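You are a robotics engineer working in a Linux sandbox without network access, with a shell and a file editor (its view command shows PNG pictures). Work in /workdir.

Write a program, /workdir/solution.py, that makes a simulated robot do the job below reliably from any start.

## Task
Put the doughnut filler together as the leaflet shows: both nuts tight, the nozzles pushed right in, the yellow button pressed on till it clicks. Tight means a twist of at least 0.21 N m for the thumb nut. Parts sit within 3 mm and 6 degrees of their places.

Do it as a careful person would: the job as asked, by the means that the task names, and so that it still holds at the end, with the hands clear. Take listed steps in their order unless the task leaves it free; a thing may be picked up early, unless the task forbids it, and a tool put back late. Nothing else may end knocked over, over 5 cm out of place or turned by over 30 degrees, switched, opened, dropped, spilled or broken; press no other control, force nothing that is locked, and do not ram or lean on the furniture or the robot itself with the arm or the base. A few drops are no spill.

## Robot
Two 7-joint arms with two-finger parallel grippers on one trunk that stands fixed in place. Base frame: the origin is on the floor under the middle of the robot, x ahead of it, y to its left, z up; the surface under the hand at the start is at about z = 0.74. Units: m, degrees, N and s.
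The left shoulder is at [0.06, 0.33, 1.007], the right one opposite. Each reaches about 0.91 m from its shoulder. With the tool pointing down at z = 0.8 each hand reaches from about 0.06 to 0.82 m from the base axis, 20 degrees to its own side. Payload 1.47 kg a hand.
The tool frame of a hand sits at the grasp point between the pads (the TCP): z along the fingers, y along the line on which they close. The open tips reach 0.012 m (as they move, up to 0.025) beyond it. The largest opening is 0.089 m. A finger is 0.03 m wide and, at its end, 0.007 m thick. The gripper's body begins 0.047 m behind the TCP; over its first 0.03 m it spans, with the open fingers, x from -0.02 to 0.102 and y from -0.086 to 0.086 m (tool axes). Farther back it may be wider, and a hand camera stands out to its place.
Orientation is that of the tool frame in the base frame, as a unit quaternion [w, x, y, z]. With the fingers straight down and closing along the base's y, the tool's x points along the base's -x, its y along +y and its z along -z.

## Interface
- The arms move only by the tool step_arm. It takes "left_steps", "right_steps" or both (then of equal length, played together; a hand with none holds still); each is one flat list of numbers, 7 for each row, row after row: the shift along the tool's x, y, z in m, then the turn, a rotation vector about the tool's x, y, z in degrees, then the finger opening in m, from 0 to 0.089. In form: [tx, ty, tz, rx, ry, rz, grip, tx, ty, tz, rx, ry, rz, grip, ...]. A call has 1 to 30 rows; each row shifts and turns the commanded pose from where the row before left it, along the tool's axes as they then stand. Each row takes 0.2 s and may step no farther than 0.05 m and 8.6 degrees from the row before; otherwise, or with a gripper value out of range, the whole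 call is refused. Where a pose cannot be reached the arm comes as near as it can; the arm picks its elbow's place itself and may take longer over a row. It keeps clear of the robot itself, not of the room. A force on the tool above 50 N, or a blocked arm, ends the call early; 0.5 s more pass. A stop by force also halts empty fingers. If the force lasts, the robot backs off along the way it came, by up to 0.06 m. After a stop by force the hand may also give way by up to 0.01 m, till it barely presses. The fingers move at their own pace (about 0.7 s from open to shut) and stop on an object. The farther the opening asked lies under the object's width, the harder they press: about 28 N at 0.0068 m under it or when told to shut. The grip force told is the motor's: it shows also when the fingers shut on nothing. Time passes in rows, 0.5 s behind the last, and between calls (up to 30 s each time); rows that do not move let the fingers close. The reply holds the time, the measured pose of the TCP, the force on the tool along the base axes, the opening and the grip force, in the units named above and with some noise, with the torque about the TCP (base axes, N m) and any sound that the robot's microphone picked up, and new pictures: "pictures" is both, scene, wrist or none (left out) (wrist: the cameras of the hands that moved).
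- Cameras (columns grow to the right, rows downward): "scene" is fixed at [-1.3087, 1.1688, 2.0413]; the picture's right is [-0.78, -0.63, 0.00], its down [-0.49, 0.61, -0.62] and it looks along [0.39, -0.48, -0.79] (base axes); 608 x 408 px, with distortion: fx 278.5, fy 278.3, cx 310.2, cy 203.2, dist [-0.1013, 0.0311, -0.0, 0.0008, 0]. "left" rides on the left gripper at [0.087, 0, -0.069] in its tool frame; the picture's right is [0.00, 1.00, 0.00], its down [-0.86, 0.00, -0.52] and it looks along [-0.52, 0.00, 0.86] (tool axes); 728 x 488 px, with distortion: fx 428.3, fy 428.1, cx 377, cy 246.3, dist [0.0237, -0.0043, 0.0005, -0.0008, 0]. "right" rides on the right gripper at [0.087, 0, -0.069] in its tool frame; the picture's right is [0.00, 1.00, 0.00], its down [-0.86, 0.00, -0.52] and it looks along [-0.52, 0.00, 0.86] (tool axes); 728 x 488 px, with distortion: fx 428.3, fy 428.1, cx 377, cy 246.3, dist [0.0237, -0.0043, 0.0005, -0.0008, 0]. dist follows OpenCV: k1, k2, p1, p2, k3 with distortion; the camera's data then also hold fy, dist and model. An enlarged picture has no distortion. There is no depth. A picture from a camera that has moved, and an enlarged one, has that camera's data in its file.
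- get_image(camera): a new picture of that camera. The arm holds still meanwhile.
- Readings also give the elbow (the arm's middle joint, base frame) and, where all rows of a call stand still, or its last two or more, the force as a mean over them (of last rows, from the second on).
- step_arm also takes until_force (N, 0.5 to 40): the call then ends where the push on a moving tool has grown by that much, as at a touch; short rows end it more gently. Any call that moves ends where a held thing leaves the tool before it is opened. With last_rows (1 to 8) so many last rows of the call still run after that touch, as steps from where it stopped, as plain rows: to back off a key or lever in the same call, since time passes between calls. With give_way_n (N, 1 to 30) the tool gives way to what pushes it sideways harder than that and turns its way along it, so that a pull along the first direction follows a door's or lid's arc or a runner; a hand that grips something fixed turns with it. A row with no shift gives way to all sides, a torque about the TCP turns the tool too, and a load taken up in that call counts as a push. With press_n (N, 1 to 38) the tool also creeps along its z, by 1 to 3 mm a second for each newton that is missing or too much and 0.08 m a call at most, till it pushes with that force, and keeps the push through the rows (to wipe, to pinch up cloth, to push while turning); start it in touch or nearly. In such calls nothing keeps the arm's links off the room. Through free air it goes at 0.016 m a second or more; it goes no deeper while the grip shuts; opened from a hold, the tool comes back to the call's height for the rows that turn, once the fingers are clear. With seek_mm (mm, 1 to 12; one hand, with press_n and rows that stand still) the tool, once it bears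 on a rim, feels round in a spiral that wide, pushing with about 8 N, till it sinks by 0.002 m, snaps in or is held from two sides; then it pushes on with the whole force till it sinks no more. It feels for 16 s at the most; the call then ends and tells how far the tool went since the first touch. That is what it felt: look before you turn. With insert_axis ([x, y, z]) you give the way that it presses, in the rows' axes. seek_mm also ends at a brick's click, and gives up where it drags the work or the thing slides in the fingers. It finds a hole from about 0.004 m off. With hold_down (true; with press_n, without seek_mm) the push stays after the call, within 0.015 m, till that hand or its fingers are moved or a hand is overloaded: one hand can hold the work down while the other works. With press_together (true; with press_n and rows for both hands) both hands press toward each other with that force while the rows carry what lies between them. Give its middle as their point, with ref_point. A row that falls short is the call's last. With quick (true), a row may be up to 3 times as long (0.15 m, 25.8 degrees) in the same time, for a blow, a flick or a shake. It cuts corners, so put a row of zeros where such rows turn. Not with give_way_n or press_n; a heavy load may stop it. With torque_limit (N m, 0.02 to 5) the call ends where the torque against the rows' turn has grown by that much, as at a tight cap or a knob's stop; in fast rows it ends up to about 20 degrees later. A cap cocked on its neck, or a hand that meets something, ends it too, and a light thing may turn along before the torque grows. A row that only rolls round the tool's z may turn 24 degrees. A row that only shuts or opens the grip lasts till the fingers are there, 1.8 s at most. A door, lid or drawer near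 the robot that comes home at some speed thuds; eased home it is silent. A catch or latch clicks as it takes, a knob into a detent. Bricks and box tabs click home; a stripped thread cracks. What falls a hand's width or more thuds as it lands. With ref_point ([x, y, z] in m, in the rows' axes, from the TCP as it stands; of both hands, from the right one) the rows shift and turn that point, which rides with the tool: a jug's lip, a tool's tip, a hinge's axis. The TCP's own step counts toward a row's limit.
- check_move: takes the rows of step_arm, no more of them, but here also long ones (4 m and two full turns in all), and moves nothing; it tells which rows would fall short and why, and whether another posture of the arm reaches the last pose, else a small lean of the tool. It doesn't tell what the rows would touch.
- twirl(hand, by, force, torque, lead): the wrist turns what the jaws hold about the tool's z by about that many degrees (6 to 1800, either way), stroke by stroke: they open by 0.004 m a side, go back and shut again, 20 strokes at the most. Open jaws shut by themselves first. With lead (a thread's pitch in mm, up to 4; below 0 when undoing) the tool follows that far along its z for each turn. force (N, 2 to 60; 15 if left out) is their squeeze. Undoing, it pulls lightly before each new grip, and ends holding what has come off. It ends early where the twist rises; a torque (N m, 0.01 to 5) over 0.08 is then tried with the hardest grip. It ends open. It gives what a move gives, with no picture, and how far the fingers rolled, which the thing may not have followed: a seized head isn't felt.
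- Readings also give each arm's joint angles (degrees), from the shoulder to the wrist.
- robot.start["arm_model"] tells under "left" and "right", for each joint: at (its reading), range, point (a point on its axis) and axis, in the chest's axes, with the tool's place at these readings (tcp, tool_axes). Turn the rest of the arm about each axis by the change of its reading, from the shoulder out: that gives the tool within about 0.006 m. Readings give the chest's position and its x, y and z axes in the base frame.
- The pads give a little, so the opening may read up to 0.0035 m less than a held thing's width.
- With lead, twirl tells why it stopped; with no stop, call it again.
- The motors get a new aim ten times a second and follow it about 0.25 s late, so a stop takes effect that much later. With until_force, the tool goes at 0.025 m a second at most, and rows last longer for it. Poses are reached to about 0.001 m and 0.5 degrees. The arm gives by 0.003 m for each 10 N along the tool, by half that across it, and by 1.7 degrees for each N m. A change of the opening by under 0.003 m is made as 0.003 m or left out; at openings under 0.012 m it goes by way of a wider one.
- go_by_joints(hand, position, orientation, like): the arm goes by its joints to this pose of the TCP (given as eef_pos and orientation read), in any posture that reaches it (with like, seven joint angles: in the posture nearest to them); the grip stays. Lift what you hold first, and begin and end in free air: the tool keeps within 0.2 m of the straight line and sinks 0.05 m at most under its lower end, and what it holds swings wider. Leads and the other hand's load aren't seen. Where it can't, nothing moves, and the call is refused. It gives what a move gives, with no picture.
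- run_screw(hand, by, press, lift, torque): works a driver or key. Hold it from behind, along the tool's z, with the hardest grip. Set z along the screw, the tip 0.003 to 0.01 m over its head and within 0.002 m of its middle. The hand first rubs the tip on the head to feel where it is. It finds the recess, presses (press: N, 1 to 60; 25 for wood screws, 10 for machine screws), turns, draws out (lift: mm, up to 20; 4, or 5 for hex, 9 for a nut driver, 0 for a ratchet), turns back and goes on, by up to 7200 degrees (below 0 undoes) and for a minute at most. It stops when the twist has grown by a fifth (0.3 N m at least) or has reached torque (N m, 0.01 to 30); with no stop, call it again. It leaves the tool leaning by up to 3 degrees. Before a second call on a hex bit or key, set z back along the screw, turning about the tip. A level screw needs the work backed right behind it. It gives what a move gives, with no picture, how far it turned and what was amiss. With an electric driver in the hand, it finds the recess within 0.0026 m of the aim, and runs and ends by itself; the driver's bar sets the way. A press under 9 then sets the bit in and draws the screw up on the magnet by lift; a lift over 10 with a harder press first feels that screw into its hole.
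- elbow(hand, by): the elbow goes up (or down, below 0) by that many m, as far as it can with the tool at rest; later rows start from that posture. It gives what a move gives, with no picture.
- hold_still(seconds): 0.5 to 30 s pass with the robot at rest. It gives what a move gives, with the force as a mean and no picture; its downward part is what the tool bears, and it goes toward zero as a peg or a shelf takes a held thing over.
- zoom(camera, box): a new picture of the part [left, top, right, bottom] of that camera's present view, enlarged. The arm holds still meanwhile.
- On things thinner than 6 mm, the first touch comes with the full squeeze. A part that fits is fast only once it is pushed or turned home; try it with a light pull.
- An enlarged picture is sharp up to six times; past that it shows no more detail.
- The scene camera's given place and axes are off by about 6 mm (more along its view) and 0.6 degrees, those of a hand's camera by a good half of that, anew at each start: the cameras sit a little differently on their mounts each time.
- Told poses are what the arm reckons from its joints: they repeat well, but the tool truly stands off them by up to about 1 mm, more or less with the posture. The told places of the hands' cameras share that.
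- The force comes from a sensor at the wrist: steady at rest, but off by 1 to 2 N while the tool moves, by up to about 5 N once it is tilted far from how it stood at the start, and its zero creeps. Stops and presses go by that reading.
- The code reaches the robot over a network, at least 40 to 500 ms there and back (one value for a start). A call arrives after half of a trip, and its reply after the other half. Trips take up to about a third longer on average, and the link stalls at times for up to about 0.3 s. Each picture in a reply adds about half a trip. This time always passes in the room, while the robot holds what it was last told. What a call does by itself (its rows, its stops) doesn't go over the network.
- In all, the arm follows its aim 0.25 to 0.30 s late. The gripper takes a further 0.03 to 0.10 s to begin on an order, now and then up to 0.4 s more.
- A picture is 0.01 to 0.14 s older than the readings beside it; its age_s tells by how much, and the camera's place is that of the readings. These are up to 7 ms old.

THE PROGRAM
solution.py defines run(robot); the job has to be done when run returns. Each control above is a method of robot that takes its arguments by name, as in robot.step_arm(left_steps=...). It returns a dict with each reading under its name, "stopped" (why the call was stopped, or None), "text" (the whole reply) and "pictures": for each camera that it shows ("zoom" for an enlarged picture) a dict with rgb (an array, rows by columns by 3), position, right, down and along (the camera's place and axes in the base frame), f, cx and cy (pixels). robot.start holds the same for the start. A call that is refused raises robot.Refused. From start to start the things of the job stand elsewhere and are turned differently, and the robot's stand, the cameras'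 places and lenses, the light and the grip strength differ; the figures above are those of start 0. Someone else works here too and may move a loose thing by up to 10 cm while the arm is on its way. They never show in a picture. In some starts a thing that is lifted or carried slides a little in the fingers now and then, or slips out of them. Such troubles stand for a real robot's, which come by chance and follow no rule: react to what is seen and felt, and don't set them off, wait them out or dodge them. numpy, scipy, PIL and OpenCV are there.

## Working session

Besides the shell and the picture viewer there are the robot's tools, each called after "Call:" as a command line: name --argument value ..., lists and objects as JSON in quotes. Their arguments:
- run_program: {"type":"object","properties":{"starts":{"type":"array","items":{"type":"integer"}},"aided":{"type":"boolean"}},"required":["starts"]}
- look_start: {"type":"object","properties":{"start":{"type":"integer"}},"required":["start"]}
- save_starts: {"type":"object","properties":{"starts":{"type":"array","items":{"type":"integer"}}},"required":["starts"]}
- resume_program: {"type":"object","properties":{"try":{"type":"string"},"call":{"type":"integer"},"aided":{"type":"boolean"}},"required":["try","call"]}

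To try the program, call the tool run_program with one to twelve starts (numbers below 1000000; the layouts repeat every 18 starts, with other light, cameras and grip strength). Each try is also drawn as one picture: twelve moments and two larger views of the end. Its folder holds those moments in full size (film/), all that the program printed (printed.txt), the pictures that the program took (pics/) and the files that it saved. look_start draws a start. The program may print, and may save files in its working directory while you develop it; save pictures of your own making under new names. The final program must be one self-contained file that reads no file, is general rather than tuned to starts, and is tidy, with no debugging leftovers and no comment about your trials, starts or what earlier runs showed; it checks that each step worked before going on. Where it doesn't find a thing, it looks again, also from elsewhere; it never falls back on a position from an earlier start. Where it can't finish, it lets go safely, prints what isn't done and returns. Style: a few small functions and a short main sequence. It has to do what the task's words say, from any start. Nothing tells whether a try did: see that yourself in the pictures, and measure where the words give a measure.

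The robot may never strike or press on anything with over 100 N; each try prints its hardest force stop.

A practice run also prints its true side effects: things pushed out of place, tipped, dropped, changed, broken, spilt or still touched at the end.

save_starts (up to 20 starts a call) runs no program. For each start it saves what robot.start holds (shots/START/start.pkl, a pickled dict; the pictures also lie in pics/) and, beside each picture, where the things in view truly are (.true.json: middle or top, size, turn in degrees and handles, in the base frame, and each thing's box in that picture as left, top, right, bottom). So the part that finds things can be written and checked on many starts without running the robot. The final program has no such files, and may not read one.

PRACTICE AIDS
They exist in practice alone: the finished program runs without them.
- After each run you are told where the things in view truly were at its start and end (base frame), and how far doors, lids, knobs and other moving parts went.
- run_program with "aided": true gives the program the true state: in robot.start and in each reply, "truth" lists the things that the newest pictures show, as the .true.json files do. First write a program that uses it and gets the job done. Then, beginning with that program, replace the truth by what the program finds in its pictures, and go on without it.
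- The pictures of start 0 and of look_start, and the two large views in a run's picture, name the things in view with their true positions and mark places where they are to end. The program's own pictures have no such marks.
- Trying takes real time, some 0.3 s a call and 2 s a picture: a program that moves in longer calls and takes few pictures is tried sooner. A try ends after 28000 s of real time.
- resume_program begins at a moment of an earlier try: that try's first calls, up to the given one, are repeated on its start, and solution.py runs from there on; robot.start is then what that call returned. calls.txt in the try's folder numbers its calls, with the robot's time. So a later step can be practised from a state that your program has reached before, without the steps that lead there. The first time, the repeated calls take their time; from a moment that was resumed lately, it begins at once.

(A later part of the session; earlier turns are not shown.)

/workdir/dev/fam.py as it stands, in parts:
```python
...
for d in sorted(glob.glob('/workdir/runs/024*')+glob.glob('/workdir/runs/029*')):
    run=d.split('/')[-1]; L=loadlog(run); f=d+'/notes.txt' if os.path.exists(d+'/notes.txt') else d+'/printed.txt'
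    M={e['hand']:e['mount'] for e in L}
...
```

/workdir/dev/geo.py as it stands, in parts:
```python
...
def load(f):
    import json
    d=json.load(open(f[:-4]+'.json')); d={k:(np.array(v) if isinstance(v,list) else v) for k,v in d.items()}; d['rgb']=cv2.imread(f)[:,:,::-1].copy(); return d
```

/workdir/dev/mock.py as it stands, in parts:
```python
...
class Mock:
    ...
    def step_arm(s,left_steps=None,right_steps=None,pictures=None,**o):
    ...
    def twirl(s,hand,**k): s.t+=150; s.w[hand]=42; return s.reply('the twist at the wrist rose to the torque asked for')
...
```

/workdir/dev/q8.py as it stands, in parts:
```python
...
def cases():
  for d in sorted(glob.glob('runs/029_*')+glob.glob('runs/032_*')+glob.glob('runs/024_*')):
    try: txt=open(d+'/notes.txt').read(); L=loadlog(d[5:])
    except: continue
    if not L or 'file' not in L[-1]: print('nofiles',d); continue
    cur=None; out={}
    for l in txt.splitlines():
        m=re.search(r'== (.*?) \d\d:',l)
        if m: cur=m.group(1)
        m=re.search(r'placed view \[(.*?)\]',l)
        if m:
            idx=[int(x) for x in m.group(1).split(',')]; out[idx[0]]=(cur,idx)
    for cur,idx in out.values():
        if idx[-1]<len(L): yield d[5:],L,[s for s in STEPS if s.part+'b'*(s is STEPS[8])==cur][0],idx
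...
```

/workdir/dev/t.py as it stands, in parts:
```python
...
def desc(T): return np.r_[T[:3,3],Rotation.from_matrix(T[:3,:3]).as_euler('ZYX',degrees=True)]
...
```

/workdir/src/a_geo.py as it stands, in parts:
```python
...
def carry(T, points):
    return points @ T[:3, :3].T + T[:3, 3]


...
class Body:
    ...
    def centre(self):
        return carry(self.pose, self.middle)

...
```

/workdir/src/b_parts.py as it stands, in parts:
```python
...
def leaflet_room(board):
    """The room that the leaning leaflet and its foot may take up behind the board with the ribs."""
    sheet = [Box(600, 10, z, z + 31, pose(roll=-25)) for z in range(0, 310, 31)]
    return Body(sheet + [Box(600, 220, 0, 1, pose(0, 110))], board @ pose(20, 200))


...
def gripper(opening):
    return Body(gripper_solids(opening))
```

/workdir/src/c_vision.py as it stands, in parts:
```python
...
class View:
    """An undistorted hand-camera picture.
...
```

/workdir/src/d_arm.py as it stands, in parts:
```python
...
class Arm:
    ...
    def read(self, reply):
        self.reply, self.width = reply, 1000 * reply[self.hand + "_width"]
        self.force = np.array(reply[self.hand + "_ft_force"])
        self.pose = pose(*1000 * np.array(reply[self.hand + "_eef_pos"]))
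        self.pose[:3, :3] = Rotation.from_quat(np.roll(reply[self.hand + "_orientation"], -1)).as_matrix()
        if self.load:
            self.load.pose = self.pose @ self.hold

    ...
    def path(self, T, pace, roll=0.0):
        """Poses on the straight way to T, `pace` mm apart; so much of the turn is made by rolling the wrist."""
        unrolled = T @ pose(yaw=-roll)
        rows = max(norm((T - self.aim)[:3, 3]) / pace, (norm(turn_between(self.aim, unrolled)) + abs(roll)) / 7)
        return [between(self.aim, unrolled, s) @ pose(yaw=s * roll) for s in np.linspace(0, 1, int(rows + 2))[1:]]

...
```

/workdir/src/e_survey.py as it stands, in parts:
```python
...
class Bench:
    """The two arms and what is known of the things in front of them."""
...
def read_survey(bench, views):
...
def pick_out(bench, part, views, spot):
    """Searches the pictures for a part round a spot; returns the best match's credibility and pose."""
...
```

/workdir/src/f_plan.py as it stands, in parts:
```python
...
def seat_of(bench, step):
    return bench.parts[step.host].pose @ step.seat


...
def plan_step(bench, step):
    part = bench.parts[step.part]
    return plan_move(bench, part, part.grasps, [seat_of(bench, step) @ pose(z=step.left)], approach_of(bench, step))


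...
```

```bash
cd /workdir; cat > solution.py <<'EOF'
import numpy as np
def odd(r): return ' | '.join(l for l in r['text'].splitlines() if not l.startswith(('left_', 'right_', 'chest', 'time_s')))
def st(tag, r, h): print(tag, h, r['time_s'], r[h+'_eef_pos'], r[h+'_orientation'], r[h+'_joint angles'], r[h+'_elbow'], r[h+'_ft_force'], r[h+'_width'], odd(r))
def run(robot):
    h = min(('left','right'), key=lambda h: robot.start[h+'_eef_pos'][2]); side = 1 if h=='left' else -1
    st('start', robot.start, h)
    wrist = -side*robot.start[h+'_joint angles'][6]
    n = round((wrist+75)/60)
    st('open', robot.step_arm(**{h+'_steps':[0,0,0,0,0,0,0.043]}), h)
    st('back', robot.step_arm(**{h+'_steps':[0,0,0,0,0,-60*n/12,0.043]*12}), h)
    for i in range(3):
        st('twirl', robot.twirl(hand=h, by=720, force=20, torque=0.3, lead=1.25), h)
EOF
sed -n 296,325p runs/034_start235/calls.txt | tr '\n' ';'; ls runs/034_start224/pics | tr '\n' ' ' | sed 's/[0-9]*_[a-z]*.json//g'; cat dev/fin.py
```

```text
296 879.3 s go_by_joints;297 880.1 s step_arm;298 882.3 s go_by_joints;299 883.1 s step_arm;300 888.8 s go_by_joints;301 889.6 s step_arm;302 903.5 s go_by_joints;303 904.3 s step_arm;304 905.1 s step_arm;305 906.1 s step_arm;306 908.1 s step_arm;307 909.7 s step_arm;308 935.3 s twirl;309 936.5 s step_arm;310 937.5 s step_arm;311 940.0 s go_by_joints;312 940.8 s step_arm;313 942.9 s go_by_joints;314 943.8 s step_arm;315 949.5 s go_by_joints;316 950.3 s step_arm;317 962.8 s go_by_joints;318 964.1 s step_arm;319 965.0 s step_arm;320 965.9 s step_arm;321 967.9 s step_arm;322 969.5 s step_arm;323 1029.0 s twirl;324 1029.8 s step_arm;325 1108.1 s twirl; 000_left.png  000_right.png  000_scene.png  004_left.png  006_left.png  009_left.png  014_right.png  016_right.png  019_right.png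  021_right.png  024_right.png  027_right.png  029_right.png  034_left.png  036_left.png  040_left.png  042_left.png  047_left.png  060_left.png  063_left.png  066_left.png  071_right.png  076_right.png  082_right.png  085_right.png  090_right.png  094_right.png  097_right.png  099_right.png  106_left.png  110_left.png  115_left.png  123_left.png  126_left.png  129_left.png  131_left.png  136_right.png  140_right.png  145_right.png  150_right.png  153_right.png  156_right.png  158_right.png  161_right.png  166_right.png  170_right.png  172_right.png  178_right.png  181_right.png  183_right.png  185_right.png  190_left.png  194_left.png  199_left.png  205_left.png  208_left.png  211_left.png  213_left.png  216_left.png  220_left.png  225_left.png  230_left.png  233_left.png  235_left.png  238_left.png  242_right.png  246_right.png  251_right.png  260_left.png  271_left.png  276_right.png  280_right.png  284_right.png  294_left.png  309_left.png  313_left.png  322_left.png  326_left.png  330_left.png  334_left.png  336_left.png  344_left.png  348_left.png  352_left.png  359_left.png  361_left.png  364_left.png  367_left.png  369_left.png  371_left.png  373_left.png  377_left.png  379_left.png  381_left.png  384_left.png  386_left.png  388_left.png  390_left.png  394_left.png  396_left.png  398_left.png  401_left.png  403_left.png  405_left.png  407_left.png  411_left.png  413_left.png  415_left.png  418_left.png  420_left.png  422_left.png  424_left.png  428_left.png  430_left.png  432_left.png  435_left.png  437_left.png  439_left.png  441_left.png  445_left.png  447_left.png  449_left.png  452_left.png  454_left.png  456_left.png  458_left.png  461_left.png  464_left.png  466_left.png  469_left.png  471_left.png  473_left.png  475_left.png  479_left.png  481_left.png  483_left.png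  486_left.png  488_left.png  490_left.png  492_left.png  495_left.png  499_left.png  504_left.png  506_left.png  514_left.png  517_left.png  519_left.png  521_left.png  525_right.png  529_right.png  533_right.png  535_right.png  541_right.png  545_right.png  549_right.png  553_right.png  568_left.png  572_right.png  578_right.png  581_right.png  583_right.png  586_right.png  588_right.png  590_right.png  592_right.png  595_right.png  603_right.png  605_right.png  607_right.png  611_right.png  615_right.png  620_right.png  622_right.png  665_right.png  669_right.png  673_right.png  677_right.png  682_right.png # views from a final-build run, with the calibration of a logged run of the same start
exec(open('/workdir/dev/t.py').read())
def finview(run,name,L,width=60):
    d=f'/workdir/runs/{run}/pics/{name}'; hand=name.split('_')[1]
    pic=json.load(open(d+'.json')); pic['rgb']=cv2.imread(d+'.png')[:,:,::-1]
    e=[e for e in L if e['hand']==hand][-1]
    v0=mkview(e); cam=inv(e['pose'])@v0.told
    v=View(pic,e['mount'].copy(),[]); tool=v.told@inv(cam)
    v=View(pic,e['mount'].copy(),[carry(tool,c) for c in gripper(width).clouds[:8]]); v.index=name; v.tool=tool
    return v
def benchat(run,name):
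    c=pickle.load(open(f'/workdir/runs/{run}/ckpt.pkl','rb'))[name]; bench=Bench(FakeRobot)
    for n,T in c['poses'].items(): bench.parts[n].pose=T
    for b,T in zip(bench.boards,c['boards']): b.pose=T
    bench.machine=[bench.parts[n] for n in c['machine']]; bench.keep_out.append(leaflet_room(bench.boards[0].pose))
    return bench
```

Call:
resume_program --try "034_start235" --call 290

```text
start 235: the program ran to its end; ended at 963 s after 5 calls; force stops 0; side effects: none; picture: runs/038_start235/film.png
truly, at the start (base frame, m): doughnut filler base middle [0.376, -0.289, 0.804], turned 179.0 degrees; drip pan middle [0.328, -0.502, 0.772], turned -102.0 degrees; pump block middle [0.497, -0.01, 0.783], turned -85.0 degrees; red valve middle [0.303, -0.63, 0.775], turned -102.0 degrees; green sleeve middle [0.377, -0.645, 0.778], turned -102.0 degrees; gasket middle [0.31, -0.026, 0.771], turned -85.0 degrees; head plate middle [0.401, -0.018, 0.782], turned -85.0 degrees; custard hopper middle [0.53, -0.668, 0.817], turned -102.0 degrees; hopper lid middle [0.56, -0.531, 0.78], turned -102.0 degrees; plunger middle [0.446, -0.609, 0.792], turned -102.0 degrees; filling nozzle middle [0.571, 0.066, 0.779], turned 5.0 degrees; filling nozzle middle [0.582, -0.062, 0.779], turned 5.0 degrees; thumb nut middle [0.412, -0.479, 0.77], turned -102.0 degrees; thumb nut middle [0.397, -0.552, 0.77], turned -102.0 degrees; plunger button middle [0.461, -0.53, 0.776], turned -102.0 degrees; drying board middle [0.437, -0.015, 0.761], turned -85.0 degrees
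truly, at the end (base frame, m): doughnut filler base middle [0.376, -0.29, 0.804], turned 179.0 degrees; drip pan middle [0.376, -0.25, 0.778], turned 179.0 degrees; pump block middle [0.374, -0.329, 0.821], turned 179.0 degrees; green sleeve middle [0.335, -0.328, 0.842], turned 77.0 degrees; gasket middle [0.375, -0.329, 0.843], turned 179.0 degrees; head plate middle [0.375, -0.329, 0.857], turned 179.0 degrees; custard hopper middle [0.53, -0.668, 0.817], turned -102.0 degrees; hopper lid middle [0.56, -0.531, 0.78], turned -102.0 degrees; filling nozzle middle [0.572, 0.066, 0.779], turned 5.0 degrees; filling nozzle middle [0.582, -0.062, 0.779], turned 5.0 degrees; thumb nut middle [0.297, -0.329, 0.87], turned -42.0 degrees; drying board middle [0.442, -0.578, 0.751], turned -102.0 degrees; drying board middle [0.437, -0.015, 0.761], turned -85.0 degrees; checked napkin middle [0.392, 0.283, 0.758], its own corners [[0.469, 0.346, 0.741], [0.398, 0.29, 0.741], [0.441, 0.177, 0.741], [0.282, 0.331, 0.741]], 29% lying open
start right 752.4 [0.2971, -0.3291, 0.9034] [0.0, 0.79, -0.613, -0.001] [-24.0, -50.0, 23.7, 164.5, 20.1, 64.5, 58.4] [-0.1081, -0.2321, 1.232] [-0.2, 0.2, 0.3] 0.0281 right joints allow a turn about the tool's z of: [160.0, -320.0] | stopped in row 5 (right hand): the force on the tool changed by as much as was asked; the commanded pose now lies on the row's line, as far along as the tool got
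open right 753.4 [0.2971, -0.3291, 0.9033] [0.0, 0.79, -0.613, -0.001] [-24.0, -50.0, 23.7, 164.5, 20.1, 64.5, 58.4] [-0.1081, -0.2321, 1.232] [-0.1, 0.2, 0.2] 0.0432 right joints allow a turn about the tool's z of: [160.0, -320.0]
back right 756.4 [0.2972, -0.3291, 0.9034] [-0.002, 0.926, 0.377, 0.0] [3.5, -46.4, -3.5, 165.1, -2.6, 61.4, -41.9] [-0.1159, -0.344, 1.247] [0.0, 0.6, 0.6] 0.0432 right joints allow a turn about the tool's z of: [280.0, -200.0]
twirl right 831.4 [0.2977, -0.3285, 0.902] [-0.004, 0.304, 0.953, 0.003] [-54.1, -67.4, 48.1, 161.4, 44.3, 81.0, 175.2] [-0.0591, -0.099, 1.152] [-0.1, -0.1, 0.6] 0.0884 fingers rolled: 620.0 | strokes: 4
twirl right 892.2 [0.2966, -0.3287, 0.9002] [-0.011, 0.297, 0.955, 0.006] [-53.1, -65.0, 47.2, 161.4, 43.0, 79.7, 175.3] [-0.06, -0.107, 1.163] [0.2, 0.2, 0.3] 0.0887 fingers rolled: 540.0 | strokes: 4
twirl right 963.3 [0.2968, -0.3295, 0.897] [-0.006, 1.0, 0.024, -0.015] [2.8, -44.1, -3.2, 164.7, -1.8, 61.0, -1.4] [-0.106, -0.3411, 1.2541] [0.4, 0.2, 0.4] 0.0629 fingers rolled: 502.0 | strokes: 4
```

```bash
cd /workdir; grep -H "twirled" runs/0*/printed.txt runs/0*/notes.txt 2>/dev/null | sed 's/runs\///; s/\/printed.txt//; s/\/notes.txt//' | sort -u | awk '{print}' > /tmp/tw.txt; wc -l /tmp/tw.txt; grep -o "strokes: [0-9]*" /tmp/tw.txt | sort | uniq -c; grep -v "rolled: 720" /tmp/tw.txt | grep -v torque | cut -c1-220 | head -30; echo; grep -E "\] +(5[0-9]|6[0-9]|7[0-9]|8[0-9])\.[0-9]+ " /tmp/tw.txt | cut -c1-220 | head -20; for d in runs/03[14]_*; do echo -n "$d: "; awk '{if($4=="twirl") printf "%.0f ", $2-p; p=$2}' $d/calls.txt; echo; done
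```

```text
281 /tmp/tw.txt
     53 strokes: 2
      7 strokes: 3
      5 strokes: 4
    106 strokes: 5
     98 strokes: 6
     11 strokes: 7
      1 strokes: 9
017_start11:[168 396s]   twirled fingers rolled: 940.0 | strokes: 6 nut [  0.07   0.18   2.54 124.91   0.11  -0.91] 42.8 [ 0.  -0.3 -0.1]
017_start11:[169 458s]   twirled fingers rolled: 900.0 | strokes: 6 nut [  0.17  -0.12  -0.66 124.8    0.47  -0.31] 42.8 [ 0.   0.  -0.3]
017_start11:[191 588s]   twirled fingers rolled: 1130.0 | strokes: 7 nut [  0.47  -0.74   6.34 129.14   0.75  -0.04] 42.1 [-0.1  0.3  0.4]
017_start11:[192 649s]   twirled fingers rolled: 890.0 | strokes: 6 nut [  0.03  -1.52   5.03 138.81   0.21   0.18] 42.1 [0.3 0.2 0.1]
017_start13:[186 476s]   twirled fingers rolled: 1030.0 | strokes: 7 nut [ -0.45   0.05   4.02 155.03  -0.07   0.76] 42.0 [-0.4 -0.1  0.2]
017_start13:[187 536s]   twirled fingers rolled: 900.0 | strokes: 6 nut [ -0.22   0.81   1.62 154.46  -0.05  -0.22] 42.0 [-0.2 -0.2  0.3]
017_start13:[208 664s]   twirled fingers rolled: 1140.0 | strokes: 7 nut [  -0.07    0.47    4.21 -164.9    -0.06    0.1 ] 42.8 [-0.6 -0.6  0.3]
017_start13:[209 723s]   twirled fingers rolled: 900.0 | strokes: 6 nut [  -1.3    -0.06    1.52 -165.66   -0.71   -0.55] 42.8 [-0.1 -0.4 -0.2]
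017_start14:[170 476s]   twirled fingers rolled: 1100.0 | strokes: 7 nut [ -1.01  -0.31   3.86 160.16   0.38  -0.58] 42.1 [-0.5 -0.7 -0.6]
017_start14:[171 538s]   twirled fingers rolled: 900.0 | strokes: 6 nut [ -0.26   0.22   1.46 160.31   0.57  -0.41] 42.1 [-0.7 -0.5 -0.7]
017_start14:[192 662s]   twirled fingers rolled: 1140.0 | strokes: 7 nut [ -0.82   0.72   3.47 105.26  -0.41   0.6 ] 42.8 [-0.5 -0.9 -0.6]
017_start14:[193 723s]   twirled fingers rolled: 900.0 | strokes: 6 nut [ -1.66   0.12   1.87 104.85  -0.3   -0.2 ] 42.8 [-0.5 -0.9 -0.7]
017_start4:[185 513s]   twirled fingers rolled: 1170.0 | strokes: 7 nut [ -0.37  -0.06   3.4  179.66   0.07  -0.36] 42.8 [ 0.3 -0.6 -0.3]
017_start4:[186 575s]   twirled fingers rolled: 900.0 | strokes: 6 nut [  0.51   0.21   0.09 179.92   0.23  -0.03] 42.8 [ 0.2 -0.6 -0.1]
017_start4:[208 714s]   twirled fingers rolled: 1100.0 | strokes: 7 nut [  1.4   -0.26   4.46 160.35   1.31  -0.69] 42.8 [ 0.5 -0.6  0. ]
017_start4:[209 777s]   twirled fingers rolled: 900.0 | strokes: 6 nut [  1.11  -0.33   2.06 160.11   1.09  -0.62] 42.8 [ 0.7 -0.6 -0.2]
017_start8:[303 1040s]   twirled fingers rolled: 1210.0 | strokes: 7 nut [   2.64    3.4     0.88 -160.04    0.27   -0.6 ] 43.7 [-1.2 -0.6  1.5]
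017_start9:[275 968s]   twirled fingers rolled: 1020.0 | strokes: 7 nut [ -1.07   0.08   4.1  -60.31   0.35  -0.3 ] 42.0 [ 1.1 -0.3 -0.3]
017_start9:[276 1030s]   twirled fingers rolled: 900.0 | strokes: 6 nut [ -1.25  -0.15   1.2  -60.31   0.38  -0.62] 42.0 [ 1.1 -0.2  0. ]
021_start37:[174 527s]   twirled fingers rolled: 530.0 | strokes: 4 at [1.  0.2 0.4] 88.8 [-1.2  0.3  0.2]
021_start37:[176 577s]   twirled stops so far: 1 | stopped: the arm was blocked (arm near the robot's body); the commanded pose is now the measured one | fingers rolled: 180.0 | strokes: 2 at [ 3.   1.  13.8] 88.4 [-0.3 
021_start37:[193 748s]   twirled stops so far: 1 | fingers rolled: 560.0 | strokes: 4 at [ 0.   0.7 -4. ] 88.4 [-0.8 -0.1  0. ]

017_start8:[304 1114s]   twirled fingers rolled: 337.0 | strokes: 9 | stopped: the twist at the wrist rose to the torque asked for nut [   2.64    2.26   -0.29 -113.03    0.34   -0.22] 64.10000000000001 [-1.4 -0.3  1.1]
021_start37:[174 527s]   twirled fingers rolled: 530.0 | strokes: 4 at [1.  0.2 0.4] 88.8 [-1.2  0.3  0.2]
021_start37:[176 577s]   twirled stops so far: 1 | stopped: the arm was blocked (arm near the robot's body); the commanded pose is now the measured one | fingers rolled: 180.0 | strokes: 2 at [ 3.   1.  13.8] 88.4 [-0.3 
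021_start37:[191 680s]   twirled stops so far: 1 | fingers rolled: 720.0 | strokes: 5 at [ 0.5  0.1 -2.3] 88.4 [-0.4 -0.3  0.2]
021_start37:[193 748s]   twirled stops so far: 1 | fingers rolled: 560.0 | strokes: 4 at [ 0.   0.7 -4. ] 88.4 [-0.8 -0.1  0. ]
021_start37:[195 790s]   twirled stops so far: 1 | fingers rolled: 135.0 | strokes: 3 | stopped: the twist at the wrist rose to the torque asked for at [ 0.   0.2 -4.7] 64.69999999999999 [-1.1 -0.2 -0.3]
runs/031_start212: 43 50 41 50 52 12 11 11 11 11 12 
runs/031_start213: 49 50 51 51 50 12 50 21 
runs/031_start214: 42 52 41 50 51 12 40 12 
runs/031_start215: 41 49 42 50 49 12 41 22 
runs/031_start216: 41 50 49 49 49 12 50 12 
runs/031_start217: 49 49 80 84 77 78 50 12 
runs/031_start218: 41 50 51 49 51 14 48 12 
runs/031_start219: 50 50 49 50 50 12 49 12 
runs/031_start220: 42 50 41 50 50 21 41 12 
runs/031_start221: 41 49 50 52 59 12 49 12 
runs/031_start222: 49 50 51 50 51 14 50 12 
runs/031_start223: 49 48 50 50 50 12 40 13 
runs/034_start224: 51 51 41 50 50 12 41 12 
runs/034_start225: 52 51 51 51 51 12 41 21 
runs/034_start226: 41 50 41 51 51 12 41 12 
runs/034_start227: 43 52 41 48 50 12 49 12 
runs/034_start228: 42 50 51 50 49 12 49 12 
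runs/034_start229: 51 50 41 49 49 12 49 12 
runs/034_start230: 42 50 50 51 51 13 41 20 
runs/034_start231: 48 51 50 50 50 12 49 20 
runs/034_start232: 41 50 41 50 50 12 48 20 
runs/034_start233: 42 52 41 51 50 14 42 22 
runs/034_start234: 50 51 50 50 40 
runs/034_start235: 51 51 73 49 26 60 78 35 50 12 
```

View /workdir/runs/038_start235/film.png

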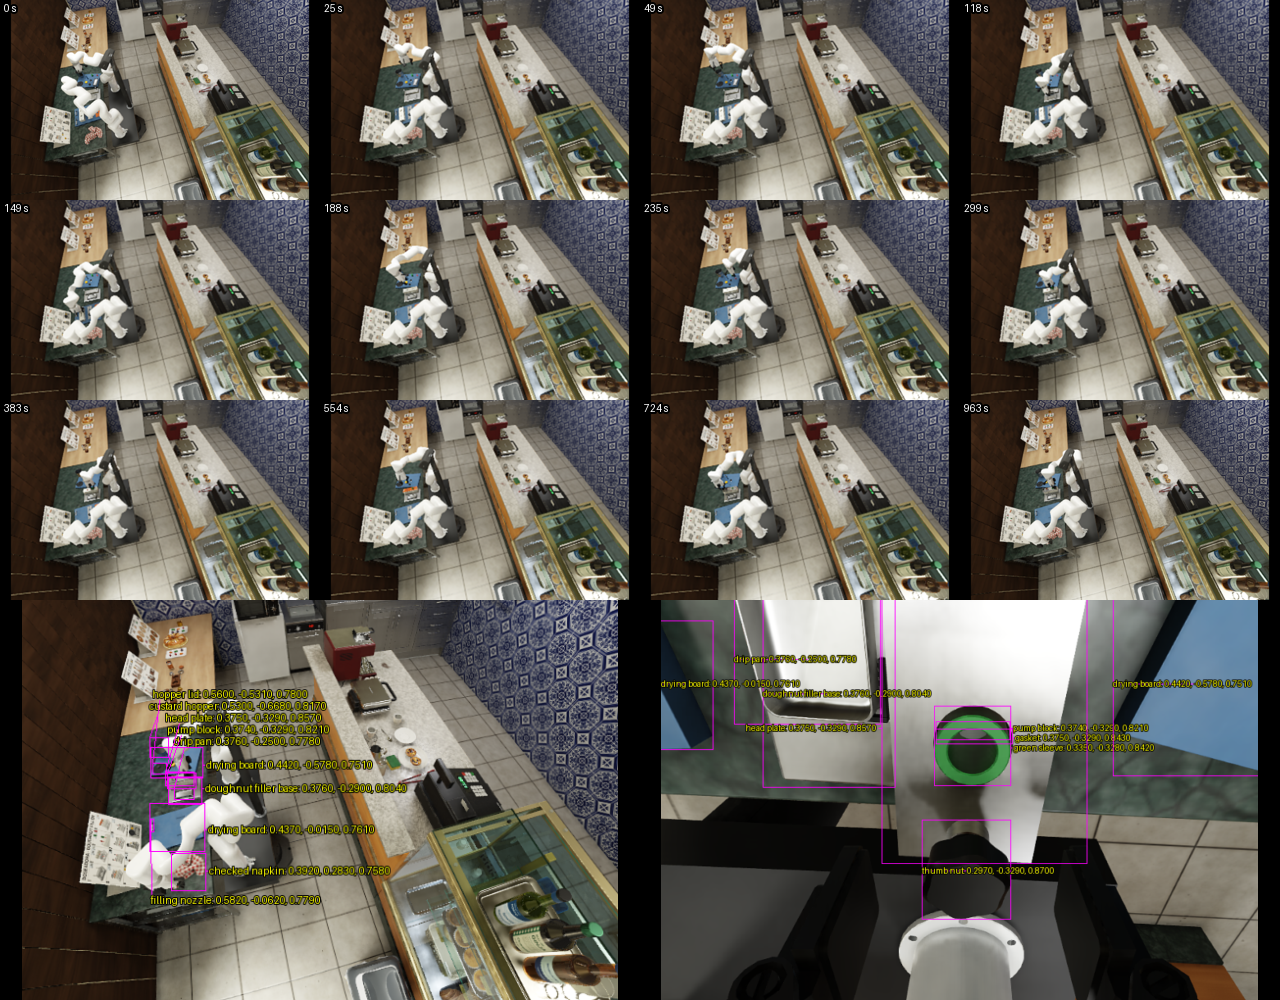

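```bash
cd /workdir; python3 - <<'EOF'
import cv2, numpy as np
names=['352_left','359_left','361_left','364_left','367_left','369_left','495_left','499_left','504_left','506_left','514_left','517_left']
ims=[]
for n in names:
    im=cv2.resize(cv2.imread(f'runs/034_start224/pics/{n}.png'),(485,325)); cv2.putText(im,n,(5,20),0,0.6,(0,0,255),2); ims.append(im)
cv2.imwrite('/tmp/m.png',np.vstack([np.hstack(ims[i:i+3]) for i in range(0,12,3)]))
EOF
sed -n 350,376p runs/034_start224/calls.txt | tr '\n' ';'; echo; sed -n 474,516p runs/034_start224/calls.txt | tr '\n' ';'; sed -n '/^STEPS/,/^]/p' src/b_parts.py; grep -n "nozzle" src/b_parts.py
```

```text
350 1245.7 s step_arm;351 1250.0 s go_by_joints;352 1251.2 s step_arm;353 1254.1 s go_by_joints;354 1255.2 s step_arm;355 1261.9 s go_by_joints;356 1263.1 s step_arm;357 1266.0 s go_by_joints;358 1267.2 s step_arm;359 1298.4 s step_arm;360 1302.6 s go_by_joints;361 1303.7 s step_arm;362 1310.1 s go_by_joints;363 1311.3 s step_arm;364 1314.1 s go_by_joints;365 1315.2 s step_arm;366 1328.7 s step_arm;367 1333.0 s go_by_joints;368 1334.1 s step_arm;369 1337.0 s go_by_joints;370 1338.1 s step_arm;371 1344.8 s go_by_joints;372 1345.9 s step_arm;373 1349.0 s go_by_joints;374 1350.1 s step_arm;375 1371.3 s step_arm;376 1375.5 s go_by_joints;
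474 1776.5 s step_arm;475 1778.5 s step_arm;476 1779.7 s step_arm;477 1784.7 s step_arm;478 1785.8 s step_arm;479 1788.8 s step_arm;480 1789.9 s step_arm;481 1793.3 s step_arm;482 1797.2 s step_arm;483 1798.6 s step_arm;484 1800.3 s step_arm;485 1801.4 s step_arm;486 1805.0 s step_arm;487 1807.6 s go_by_joints;488 1810.3 s step_arm;489 1811.5 s step_arm;490 1813.1 s step_arm;491 1815.4 s step_arm;492 1817.4 s step_arm;493 1818.6 s step_arm;494 1820.7 s step_arm;495 1821.8 s step_arm;496 1826.2 s step_arm;497 1827.3 s step_arm;498 1830.0 s step_arm;499 1833.2 s step_arm;500 1834.5 s step_arm;501 1836.2 s step_arm;502 1838.5 s step_arm;503 1842.3 s go_by_joints;504 1845.6 s go_by_joints;505 1847.0 s step_arm;506 1850.3 s step_arm;507 1853.2 s step_arm;508 1856.2 s step_arm;509 1858.7 s step_arm;510 1861.0 s step_arm;511 1862.7 s step_arm;512 1863.8 s step_arm;513 1868.6 s go_by_joints;514 1872.2 s go_by_joints;515 1873.9 s step_arm;516 1875.0 s step_arm;STEPS = [
    Step("pan", "base", pose(0, FENCE_Y, DECK), 6),
    Step("block", "base", pose(0, PLINTH_Y, PLINTH_TOP), 67),
    Step("valve", "block", pose(VALVE_X, 0, 26), 16),
    Step("sleeve", "block", pose(SLEEVE_X, 0, 26), 16),
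    Step("gasket", "base", pose(0, PLINTH_Y, PLINTH_TOP + 42), 25, 3),
    Step("plate", "base", pose(0, PLINTH_Y, PLINTH_TOP + 45), 22),
    Step("nut 1", "base", pose(-STUD_X, PLINTH_Y, PLINTH_TOP + 55.5), 11.5, 4.8, "run down"),
    Step("nut 2", "base", pose(STUD_X, PLINTH_Y, PLINTH_TOP + 53), 14, 7.3, "tighten"),
    Step("nut 1", "base", pose(-STUD_X, PLINTH_Y, PLINTH_TOP + 53), 14, 7.3, "tighten"),
    Step("nozzle 1", "block", pose(-PORT_X, -8, PORT_Z, roll=90), 20, 0, "push"),
    Step("nozzle 2", "block", pose(PORT_X, -8, PORT_Z, roll=90), 20, 0, "push"),
    Step("plunger", "sleeve", pose(), 32),
    Step("button", "plunger", pose(z=85), 12, 2.5, "click"),
    Step("hopper", "plate", pose(VALVE_X, 0, 6), 18),
    Step("lid", "hopper", pose(z=139), 7),
]
83:    nozzle = turned((3, 0), (5, 6), (5, 20), (8.5, 20), (8.5, 42), (3.5, 46), (3.5, 91))
110:        *(Part(f"nozzle {n}", nozzle, 17, [(0, 0, 40.5)], (7, 11, 4), [(10, pose(z=10)), (7, pose(z=75))], 72,
141:     "nozzle 1": pose(13.5, 140, 39, pitch=90), "nozzle 2": pose(-114.5, 140, 39, pitch=90)},
161:    Step("nozzle 1", "block", pose(-PORT_X, -8, PORT_Z, roll=90), 20, 0, "push"),
162:    Step("nozzle 2", "block", pose(PORT_X, -8, PORT_Z, roll=90), 20, 0, "push"),
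```

View /tmp/m.png

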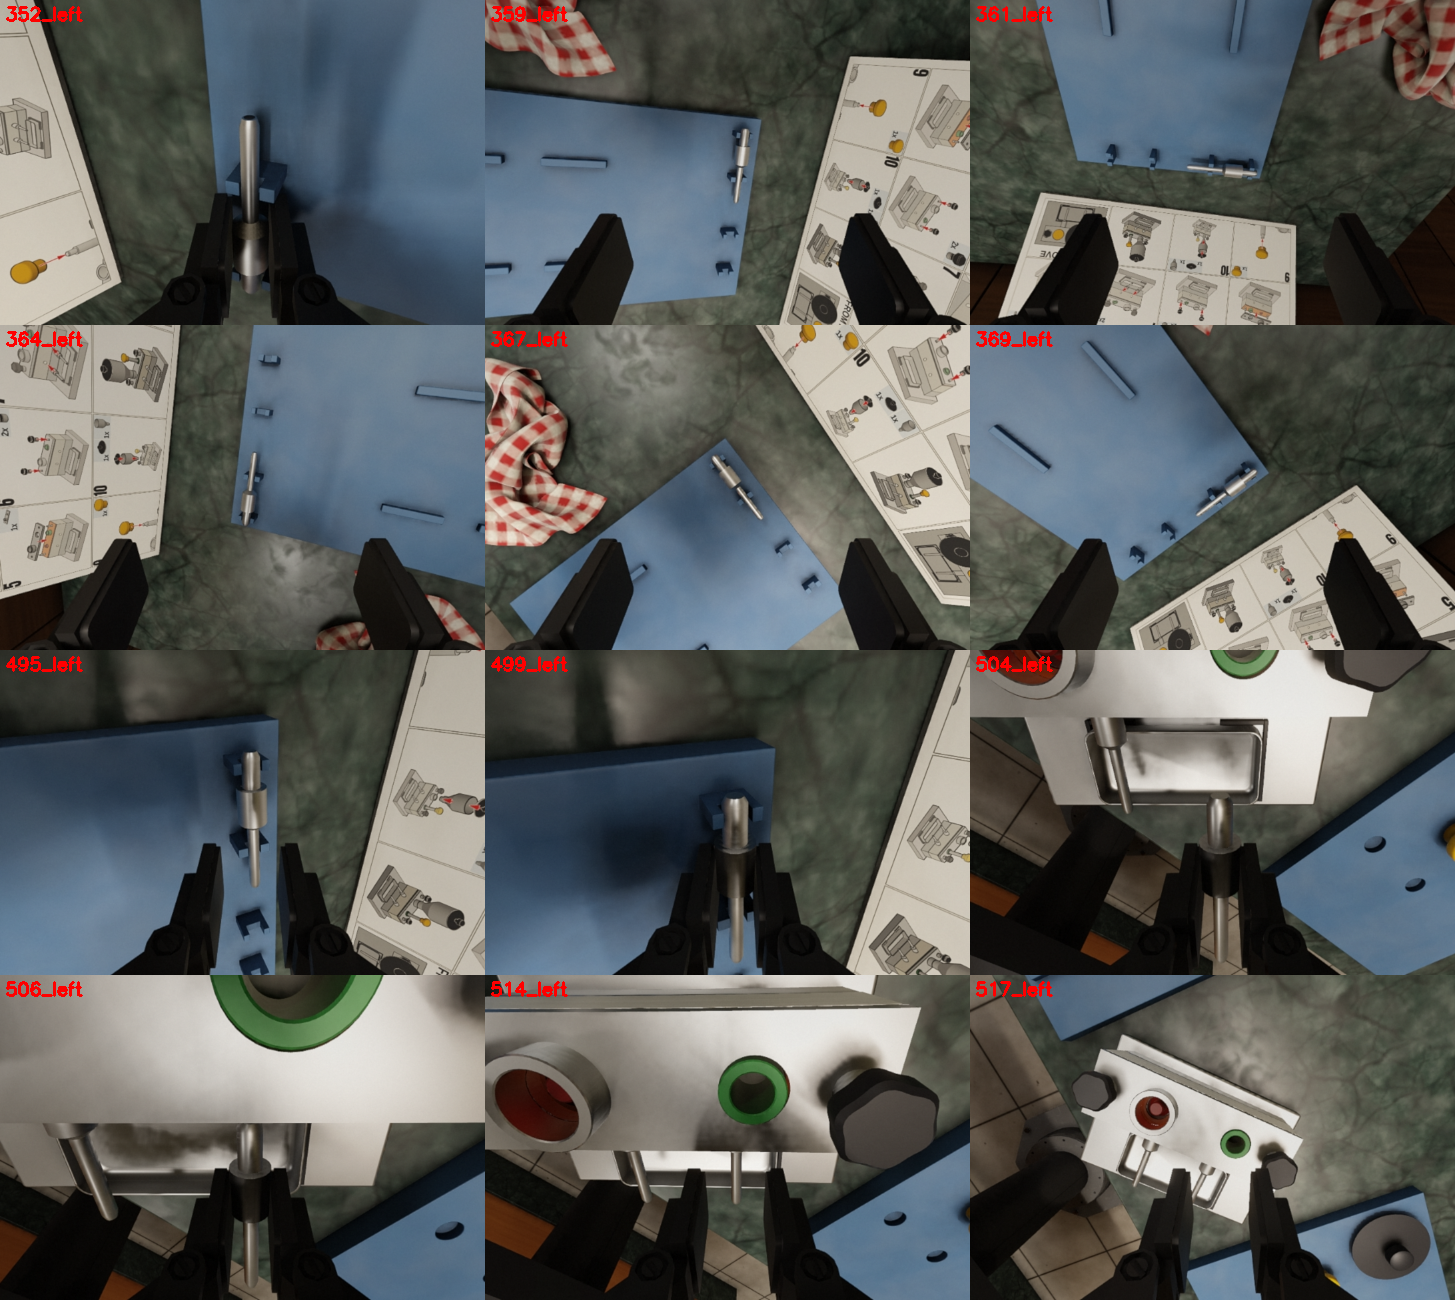

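```bash
cd /workdir; cat dev/t.py; cat > dev/rep.py <<'EOF'
# replay of a final-build run: survey from its own pictures
exec(open('/workdir/dev/t.py').read())
import os
def names(run): return sorted(f[:-4] for f in os.listdir(f'/workdir/runs/{run}/pics') if f.endswith('.png') and not f.startswith('000'))
def rview(run,name,bench,width=89):
    d=f'/workdir/runs/{run}/pics/{name}'; arm=bench.arms[name.endswith('right')]
    pic=json.load(open(d+'.json')); pic['rgb']=cv2.imread(d+'.png')[:,:,::-1]
    v=View(pic,arm.mount,[]); tool=v.told@inv(CAMERA)
    v=View(pic,arm.mount,[carry(tool,c) for c in gripper(width).clouds[:8]]); v.index=name; v.tool=tool
    return v
def rbench(run,n=14):
    bench=Bench(FakeRobot); f=f'/tmp/{run}_survey.pkl'
    if os.path.exists(f):
        poses,boards,mounts=pickle.load(open(f,'rb'))
        for k,T in poses.items(): bench.parts[k].pose=T
        for b,T in zip(bench.boards,boards): b.pose=T
        for a,m in zip(bench.arms,mounts): a.mount[:]=m
        bench.keep_out.append(leaflet_room(bench.boards[0].pose))
    else:
        views={a:[rview(run,k,bench) for k in names(run)[:n] if k.endswith(a.hand)] for a in bench.arms}
        read_survey(bench,views)
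        pickle.dump(({k:p.pose for k,p in bench.parts.items()},[b.pose for b in bench.boards],[a.mount for a in bench.arms]),open(f,'wb'))
    return bench
def seat_upto(bench,k):
    for s in STEPS[:k]:
        p=bench.parts[s.part]; p.pose=seat_of(bench,s)
        if p not in bench.machine: bench.machine.append(p)
EOF
cat > /tmp/q.py <<'EOF'
exec(open('/workdir/dev/rep.py').read())
run='034_start224'; b=rbench(run); print(desc(b.parts['base'].pose)); seat_upto(b,10)
p=b.parts['nozzle 2']; rest=p.pose; print('rest',desc(rest), p.centre())
for ns in (['359_left','361_left','364_left'],['367_left','369_left','371_left','373_left'],['377_left','379_left','381_left'],['384_left','386_left','388_left','390_left']):
    vs=[rview(run,n,b) for n in ns]; p.pose=rest
    print([v.tool[:3,3].round() for v in vs])
    c,T=pick_out(b,p,vs,np.r_[p.centre()[:2],TABLE+BOARD_TOP]); print('RESULT',c,desc(inv(rest)@T))
    p.pose=T; print('plan',plan_step(b,STEPS[10]) is not None)
EOF
OMP_NUM_THREADS=1 python3 /tmp/q.py
```

```text
import pickle,time,json,glob,sys,warnings
warnings.simplefilter('ignore')
for f in sorted(glob.glob('/workdir/src/[a-y]_*.py')): exec(open(f).read())
def note(*a): print(*a)
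FEAT=[]; FINDS=[]
np.set_printoptions(precision=2,suppress=True,linewidth=200)
def desc(T): return np.r_[T[:3,3],Rotation.from_matrix(T[:3,:3]).as_euler('ZYX',degrees=True)]
def overlay(view,bodies,sc=2,crop=False,masked=True,others=None):
    im=cv2.resize(view.rgb[:,:,::-1],None,fx=sc,fy=sc,interpolation=cv2.INTER_CUBIC); U=[]
    cs,_=cv2.findContours(cv2.resize(view.open,None,fx=sc,fy=sc,interpolation=cv2.INTER_NEAREST),cv2.RETR_LIST,cv2.CHAIN_APPROX_SIMPLE); cv2.drawContours(im,cs,-1,(255,0,255),1)
    for b in bodies:
        P,m,E=(view if masked else view.unmasked()).probe(b,others or bodies); miss=np.where(E[:,np.abs(OFFSETS)<0.9].max(1,initial=0)>0.3,0,9)
        for u,d in zip(view.project(P)*sc+(sc-1)/2,miss):
            cv2.circle(im,tuple(int(a) for a in np.round(u)),1 if sc<4 else 2,(0,255,0) if abs(d)<0.9 else (0,0,255),-1); U.append(u)
    if crop and U:
        U=np.array(U); a=np.maximum(U.min(0)-15*sc,0).astype(int); b=(U.max(0)+15*sc).astype(int); im=im[a[1]:b[1],a[0]:b[0]]
    return im[::-1,::-1]
def tile(ims,cols,W=880,H=590,out='/workdir/dev/a.png'):
    o=[]
    for im in ims:
        k=min(W/im.shape[1],H/im.shape[0]); im=cv2.resize(im,(int(im.shape[1]*k),int(im.shape[0]*k)),interpolation=cv2.INTER_AREA); c=np.zeros((H,W,3),np.uint8); c[:im.shape[0],:im.shape[1]]=im; o.append(c)
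    while len(o)%cols: o.append(o[0]*0)
    cv2.imwrite(out,np.vstack([np.hstack(o[i:i+cols]) for i in range(0,len(o),cols)]))
PARTS=make_parts()
def mkview(e,mount=None):
    pic=dict(e['pic']); pic['rgb']=cv2.imread(e['file'])[:,:,::-1] if pic['rgb'] is None else cv2.imdecode(pic['rgb'],1)
    bl=[carry(e['pose']@s.at,s.edges(4.0)[:,:3]) for s in gripper_solids(e['width'])[:8]]
    if e['load']: bl.append(carry(e['pose']@e['hold'],PARTS[e['load']].hull))
    return View(pic,e['mount'].copy() if mount is None else mount,bl)
def loadlog(run):
    d=glob.glob(f'/workdir/runs/{run}/')[0]; L=pickle.load(open(d+'log.pkl','rb'))
    for e,f in zip(L,sorted([f for f in glob.glob(d+'pics/*.png') if '/000_' not in f],key=lambda f:int(f.split('/')[-1].split('_')[0]))): e['file']=f
    return L
class FakeRobot:
    start=pickle.load(open('/workdir/shots/0/start.pkl','rb'))
def replay_survey(run):
    L=loadlog(run); bench=Bench(FakeRobot); A={a.hand:a for a in bench.arms}
    V={a:[mkview(e,a.mount) for e in L if e['boards'][0] is None and e['hand']==a.hand] for a in bench.arms}
    read_survey(bench,V)
    return L,bench,V
def scene_of(e):
    B=[]
    for n,T in e['poses'].items():
        if T is not None: PARTS[n].pose=T; B.append(PARTS[n])
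    return B
def show(run,idx,cols=3,W=660,H=443,names=None,sc=2,crop=False,nxt=1):
    L=loadlog(run); ims=[]
    for i in idx:
        e=L[i]; v=mkview(e); later=L[min(i+nxt,len(L)-1)]
        B=scene_of(later)
        if e['load']: PARTS[e['load']].pose=e['pose']@(later['hold'] if later['load']==e['load'] else e['hold'])
        im=overlay(v,[b for b in B if names is None or b.name in names],sc,crop,others=B).copy()
        cv2.putText(im,str(i),(10,50),0,1.6,(0,255,255),3); ims.append(im)
    tile(ims,cols,W,H)
def show2(run,items,cols=3,W=620,H=520,sc=4,nxt=1):
    """items: (index, names); held parts are drawn unmasked"""
    L=loadlog(run); ims=[]
    for i,names in items:
        e=L[i]; v=mkview(e); later=L[min(i+nxt,len(L)-1)]; B=scene_of(later if nxt else e)
        held=e['load'] in names
        if e['load']: PARTS[e['load']].pose=e['pose']@e['hold']
        im=overlay(v,[b for b in B if b.name in names],sc,True,masked=not held,others=B).copy()
        k=min(W/im.shape[1],H/im.shape[0]); cv2.putText(im,str(i),(10,int(30/k)),0,1/k,(0,255,255),int(2/k)+1); ims.append(im)
    tile(ims,cols,W,H)
[643.51  91.27 740.   -47.74  -0.     0.  ]
rest [831.39 483.2  779.   174.54  90.   -95.53] [831.44 437.7  779.  ]
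[array([ 762.,  458., 1001.]), array([ 686.,  418., 1002.]), array([ 770.,  398., 1001.])]
  find known nozzle 2 ['359_left', '361_left', '364_left'] [0.43 0.   0.43]
  find 0.50 0.41 [831.4  437.48 778.12] [-1.11  0.13 94.35] -0.7
  find 0.50 0.41 [831.2  436.82 778.99] [ -2.21 -16.77  88.5 ] -1.0
  find 0.30 0.04 [827.69 459.74 790.35] [-152.68   -1.43   42.88] -6.9
  find 0.28 0.06 [831.17 462.51 779.21] [-19.83   7.9   48.7 ] -7.8
  find 0.27 0.21 [829.22 391.19 780.8 ] [-179.64   28.28   92.44] -0.4
  find 0.26 0.19 [828.62 391.07 781.64] [176.37 -29.36  93.91] -0.2
RESULT 0.4254268571076679 [ 1.32 -0.26  0.8   0.02 -2.12 -2.2 ]
plan True
[array([ 812.,  408., 1002.]), array([ 739.,  447., 1002.]), array([ 745.,  402., 1001.]), array([ 805.,  458., 1002.])]
  find known nozzle 2 ['367_left', '369_left', '371_left', '373_left'] [0.44 0.   0.44]
  find 0.54 0.48 [831.76 437.34 778.92] [ -0.88 -13.77  93.28] 0.4
  find 0.54 0.47 [831.55 436.95 770.5 ] [ 0.25 -0.   90.  ] -1.9
  find 0.28 0.34 [831.65 465.95 770.5 ] [178.46   0.    90.  ] -1.8
  find 0.28 0.34 [831.66 465.94 770.5 ] [178.47   0.    90.  ] -1.9
  find 0.25 0.29 [831.73 395.16 770.5 ] [-179.81    0.     90.  ] -2.0
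  find 0.24 0.29 [831.71 395.23 770.5 ] [-179.84   -0.     90.  ] -2.0
RESULT 0.48045054235786405 [ -2.45   0.44   0.43 103.77  -0.91   3.05]
plan True
[array([ 719.,  500., 1001.]), array([ 691.,  464., 1002.]), array([ 731.,  441., 1001.])]
  find known nozzle 2 ['377_left', '379_left', '381_left'] [0.43 0.   0.43]
  find 0.56 0.48 [831.77 437.11 778.42] [-1.71  4.99 90.46] -0.6
  find 0.56 0.47 [831.73 437.02 778.46] [ -1.97 -19.23  89.92] -0.6
  find 0.38 0.10 [832.97 459.01 777.85] [150.66  -2.93 130.29] -10.6
  find 0.31 0.33 [832.36 465.9  777.97] [-179.98    0.61   91.88] 0.2
  find 0.29 0.07 [831.03 484.33 768.98] [172.74   2.44 107.02] -6.1
  find 0.29 0.07 [831.01 484.34 769.12] [172.11   0.16 106.98] -6.1
RESULT 0.48319382705820146 [ 0.22  1.77  0.62 85.   -1.77  0.61]
plan True
[array([ 811.,  409., 1001.]), array([ 738.,  447., 1002.]), array([ 744.,  402., 1001.]), array([ 804.,  458., 1002.])]
  find known nozzle 2 ['384_left', '386_left', '388_left', '390_left'] [0.45 0.   0.45]
  find 0.53 0.47 [831.56 436.97 770.5 ] [ 0.28 -0.   90.  ] -1.9
  find 0.52 0.47 [831.56 436.97 770.5 ] [ 0.23 -0.   90.  ] -1.9
  find 0.29 0.33 [831.47 465.98 770.5 ] [179.37   0.    90.  ] -1.8
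  find 0.28 0.33 [831.43 465.95 770.5 ] [179.61   0.    90.  ] -1.8
  find 0.26 0.18 [833.93 391.3  781.62] [179.53 -18.87  91.34] 0.0
  find 0.25 0.16 [829.55 391.28 780.62] [-179.92  -22.75   90.28] 0.5
RESULT 0.47092400710383475 [ 8.5  -0.06  0.74 90.    0.22 -0.  ]
plan False
```

```bash
cd /workdir; grep -n -A3 "^class Setback\|^class NoWay" src/*.py; cat dev/ed.py; cat dev/r6.py; python3 - <<'EOF'
exec(open('/workdir/dev/ed.py').read())
import inspect
print(inspect.signature(sub))
EOF
grep -n "joint angles" src/*.py; cat dev/mock.py | head -60
```

```text
src/a_geo.py:24:class Setback(Exception):
src/a_geo.py-25-    """A step did not work out; it may be tried again."""
src/a_geo.py-26-
src/a_geo.py-27-
src/a_geo.py:28:class NoWay(Setback):
src/a_geo.py-29-    """No way was found for a move, so nothing has moved."""
src/a_geo.py-30-
src/a_geo.py-31-
def sub(f,a,b):
    f='/workdir/src/'+f if '/' not in f else f
    s=open(f).read(); assert s.count(a)==1,(f,a,s.count(a)); open(f,'w').write(s.replace(a,b))
def cut(f,a,b,new):
    f='/workdir/src/'+f
    s=open(f).read(); i=s.index(a); j=s.index(b,i) if b else len(s); open(f,'w').write(s[:i]+new+s[j:])
# plain driver: the real run(), with logging, optional resume
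LOST={}; RESUME=None; NOTWIRL=False
def DROP(arm,poses): return False
_run=run
def run(robot):
    try:
        if RESUME:
            bench=Bench(Counted(robot)); restore(bench,RESUME)
            bench.keep_out.append(leaflet_room(bench.boards[0].pose))
            for step in STEPS[[label(s) for s in STEPS].index(RESUME['name']):UPTO]:
                if step.part in LOST: bench.parts[step.part].pose=pose(*LOST[step.part],762); find(bench,bench.parts[step.part])
                checkpoint(bench,label(step)); attempt(bench,bench.parts[step.part],lambda: fit_part(bench,step))
            let_go(bench)
        else: _run(Counted(robot))
    except Exception: traceback.print_exc(); note('CRASH')
    checkpoint(BENCH[0],'end')
(f, a, b)
src/d_arm.py:17:    """The easiest joint angles for this tool pose and their strain (inf if out of reach); side is +1 for left."""
src/e_survey.py:76:        roll = arm.side * (arm.reply[arm.hand + "_joint angles"][6] - posture(arm.side, T)[0][6])
src/e_survey.py:96:                note("  carried", np.array([U[2, 3] - TABLE for U in poses]).round()[::3], "off %.1f" % arm.off(poses[-1]), odd(arm), np.array(arm.reply[arm.hand + "_joint angles"]))  #DEV
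# kinematic dry run: python3 dev/mock.py layout...
exec(open('/workdir/dev/lay.py').read().split("if __name__")[0])
import traceback
NOTWIRL=False; VERB='-v' in sys.argv
def DROP(arm,poses): return False
def odd(arm): return ''
def checkpoint(*a): pass
def note(*a):
    if VERB or str(a[0]).startswith(('  carry by','relay','pull','  SETB')): print(*a)
class Dummy:
    index=0
    def unmasked(s): return s
def fit(*a,**k): return 0.8
def find(bench,part):
    on=min(b.distance(np.array([[*part.centre()[:2],750]]))[0] for b in bench.boards)<0
    if part.name!='base': part.pose=shifted(part.pose,UP*(TABLE+BOARD_TOP*on-carry(part.pose,part.hull)[:,2].min()))
class Mock:
    class Refused(Exception): pass
    def __init__(s,bench):
        s.b=bench; s.T={a.hand:a.pose for a in bench.arms}; s.w={a.hand:89. for a in bench.arms}; s.t=0; s.q={h:list(FakeRobot.start[h+'_joint angles']) for h in s.T}; s.calls=0
    def reply(s,stopped=None,text=''):
        s.calls+=1; s.t+=0.7
        r=dict(stopped=stopped,text=text,time_s=s.t); r['fingers rolled']=900
        for h,T in s.T.items():
            q,_=posture(1 if h=='left' else -1,T)
            if q is not None: s.q[h]=list(q)
            r.update({h+'_eef_pos':T[:3,3]/1000,h+'_orientation':np.roll(Rotation.from_matrix(T[:3,:3]).as_quat(),1),h+'_width':s.w[h]/1000,h+'_ft_force':[0,0,0],h+'_moment':[0,0,0],h+'_grasp_force':0,h+'_joint angles':s.q[h]})
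        return r
    def step_arm(s,left_steps=None,right_steps=None,pictures=None,**o):
        h='left' if left_steps else 'right'; rows=np.reshape(left_steps or right_steps,(-1,7)); assert 1<=len(rows)<=30
        for r in rows:
            assert norm(r[:3])<=0.05 and (norm(r[3:6])<=8.6 or (norm(r[3:5])<1e-6 and abs(r[5])<24)),r
            s.T[h]=s.T[h]@twisted(np.r_[r[:3]*1000,r[3:6]]); s.t+=0.2
        p=min(s.b.parts.values(),key=lambda p:p.distance(s.T[h][None,:3,3]+s.T[h][None,:3,2]*(fingertip(p.width)-3))[0])
        a=s.b.arms[h=='right']; p=a.load or p
        s.w[h]=max(rows[-1,6]*1000,p.width if (a.load or p.distance(s.T[h][None,:3,3]+s.T[h][None,:3,2]*(fingertip(p.width)-3))[0]<30) else 0)
        return s.reply("force" if o.get("until_force")==5 and abs(rows[:,:3]).max()>0.0026 else None,text="heard: snap" if o.get('press_n',0)>=20 else '')
    def go_by_joints(s,hand,position,orientation,like):
        T=pose(*1000*np.array(position)); T[:3,:3]=Rotation.from_quat(np.roll(orientation,-1)).as_matrix(); s.T[hand]=T; s.t+=4; return s.reply()
    def twirl(s,hand,**k): s.t+=150; s.w[hand]=42; return s.reply('the twist at the wrist rose to the torque asked for')
Arm.look=lambda s:(s.play(np.zeros((1,6)),s.aim),Dummy())[1]
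if __name__=='__main__':
  for n in [int(a) for a in sys.argv[1:] if a[0]!='-']:
    bench,th=layout(n); m=Mock(bench); t=time.time()
    for a in bench.arms: a.robot=m
    try:
        attempt(bench,bench.machine[0],lambda: bring_base_near(bench),2)
        for st in STEPS: attempt(bench,bench.parts[st.part],lambda: fit_part(bench,st),2)
        let_go(bench)
    except Exception: traceback.print_exc()
    print('layout',n,'sim %.0f calls %d cpu %.0f'%(m.t,m.calls,time.time()-t),flush=True)
```

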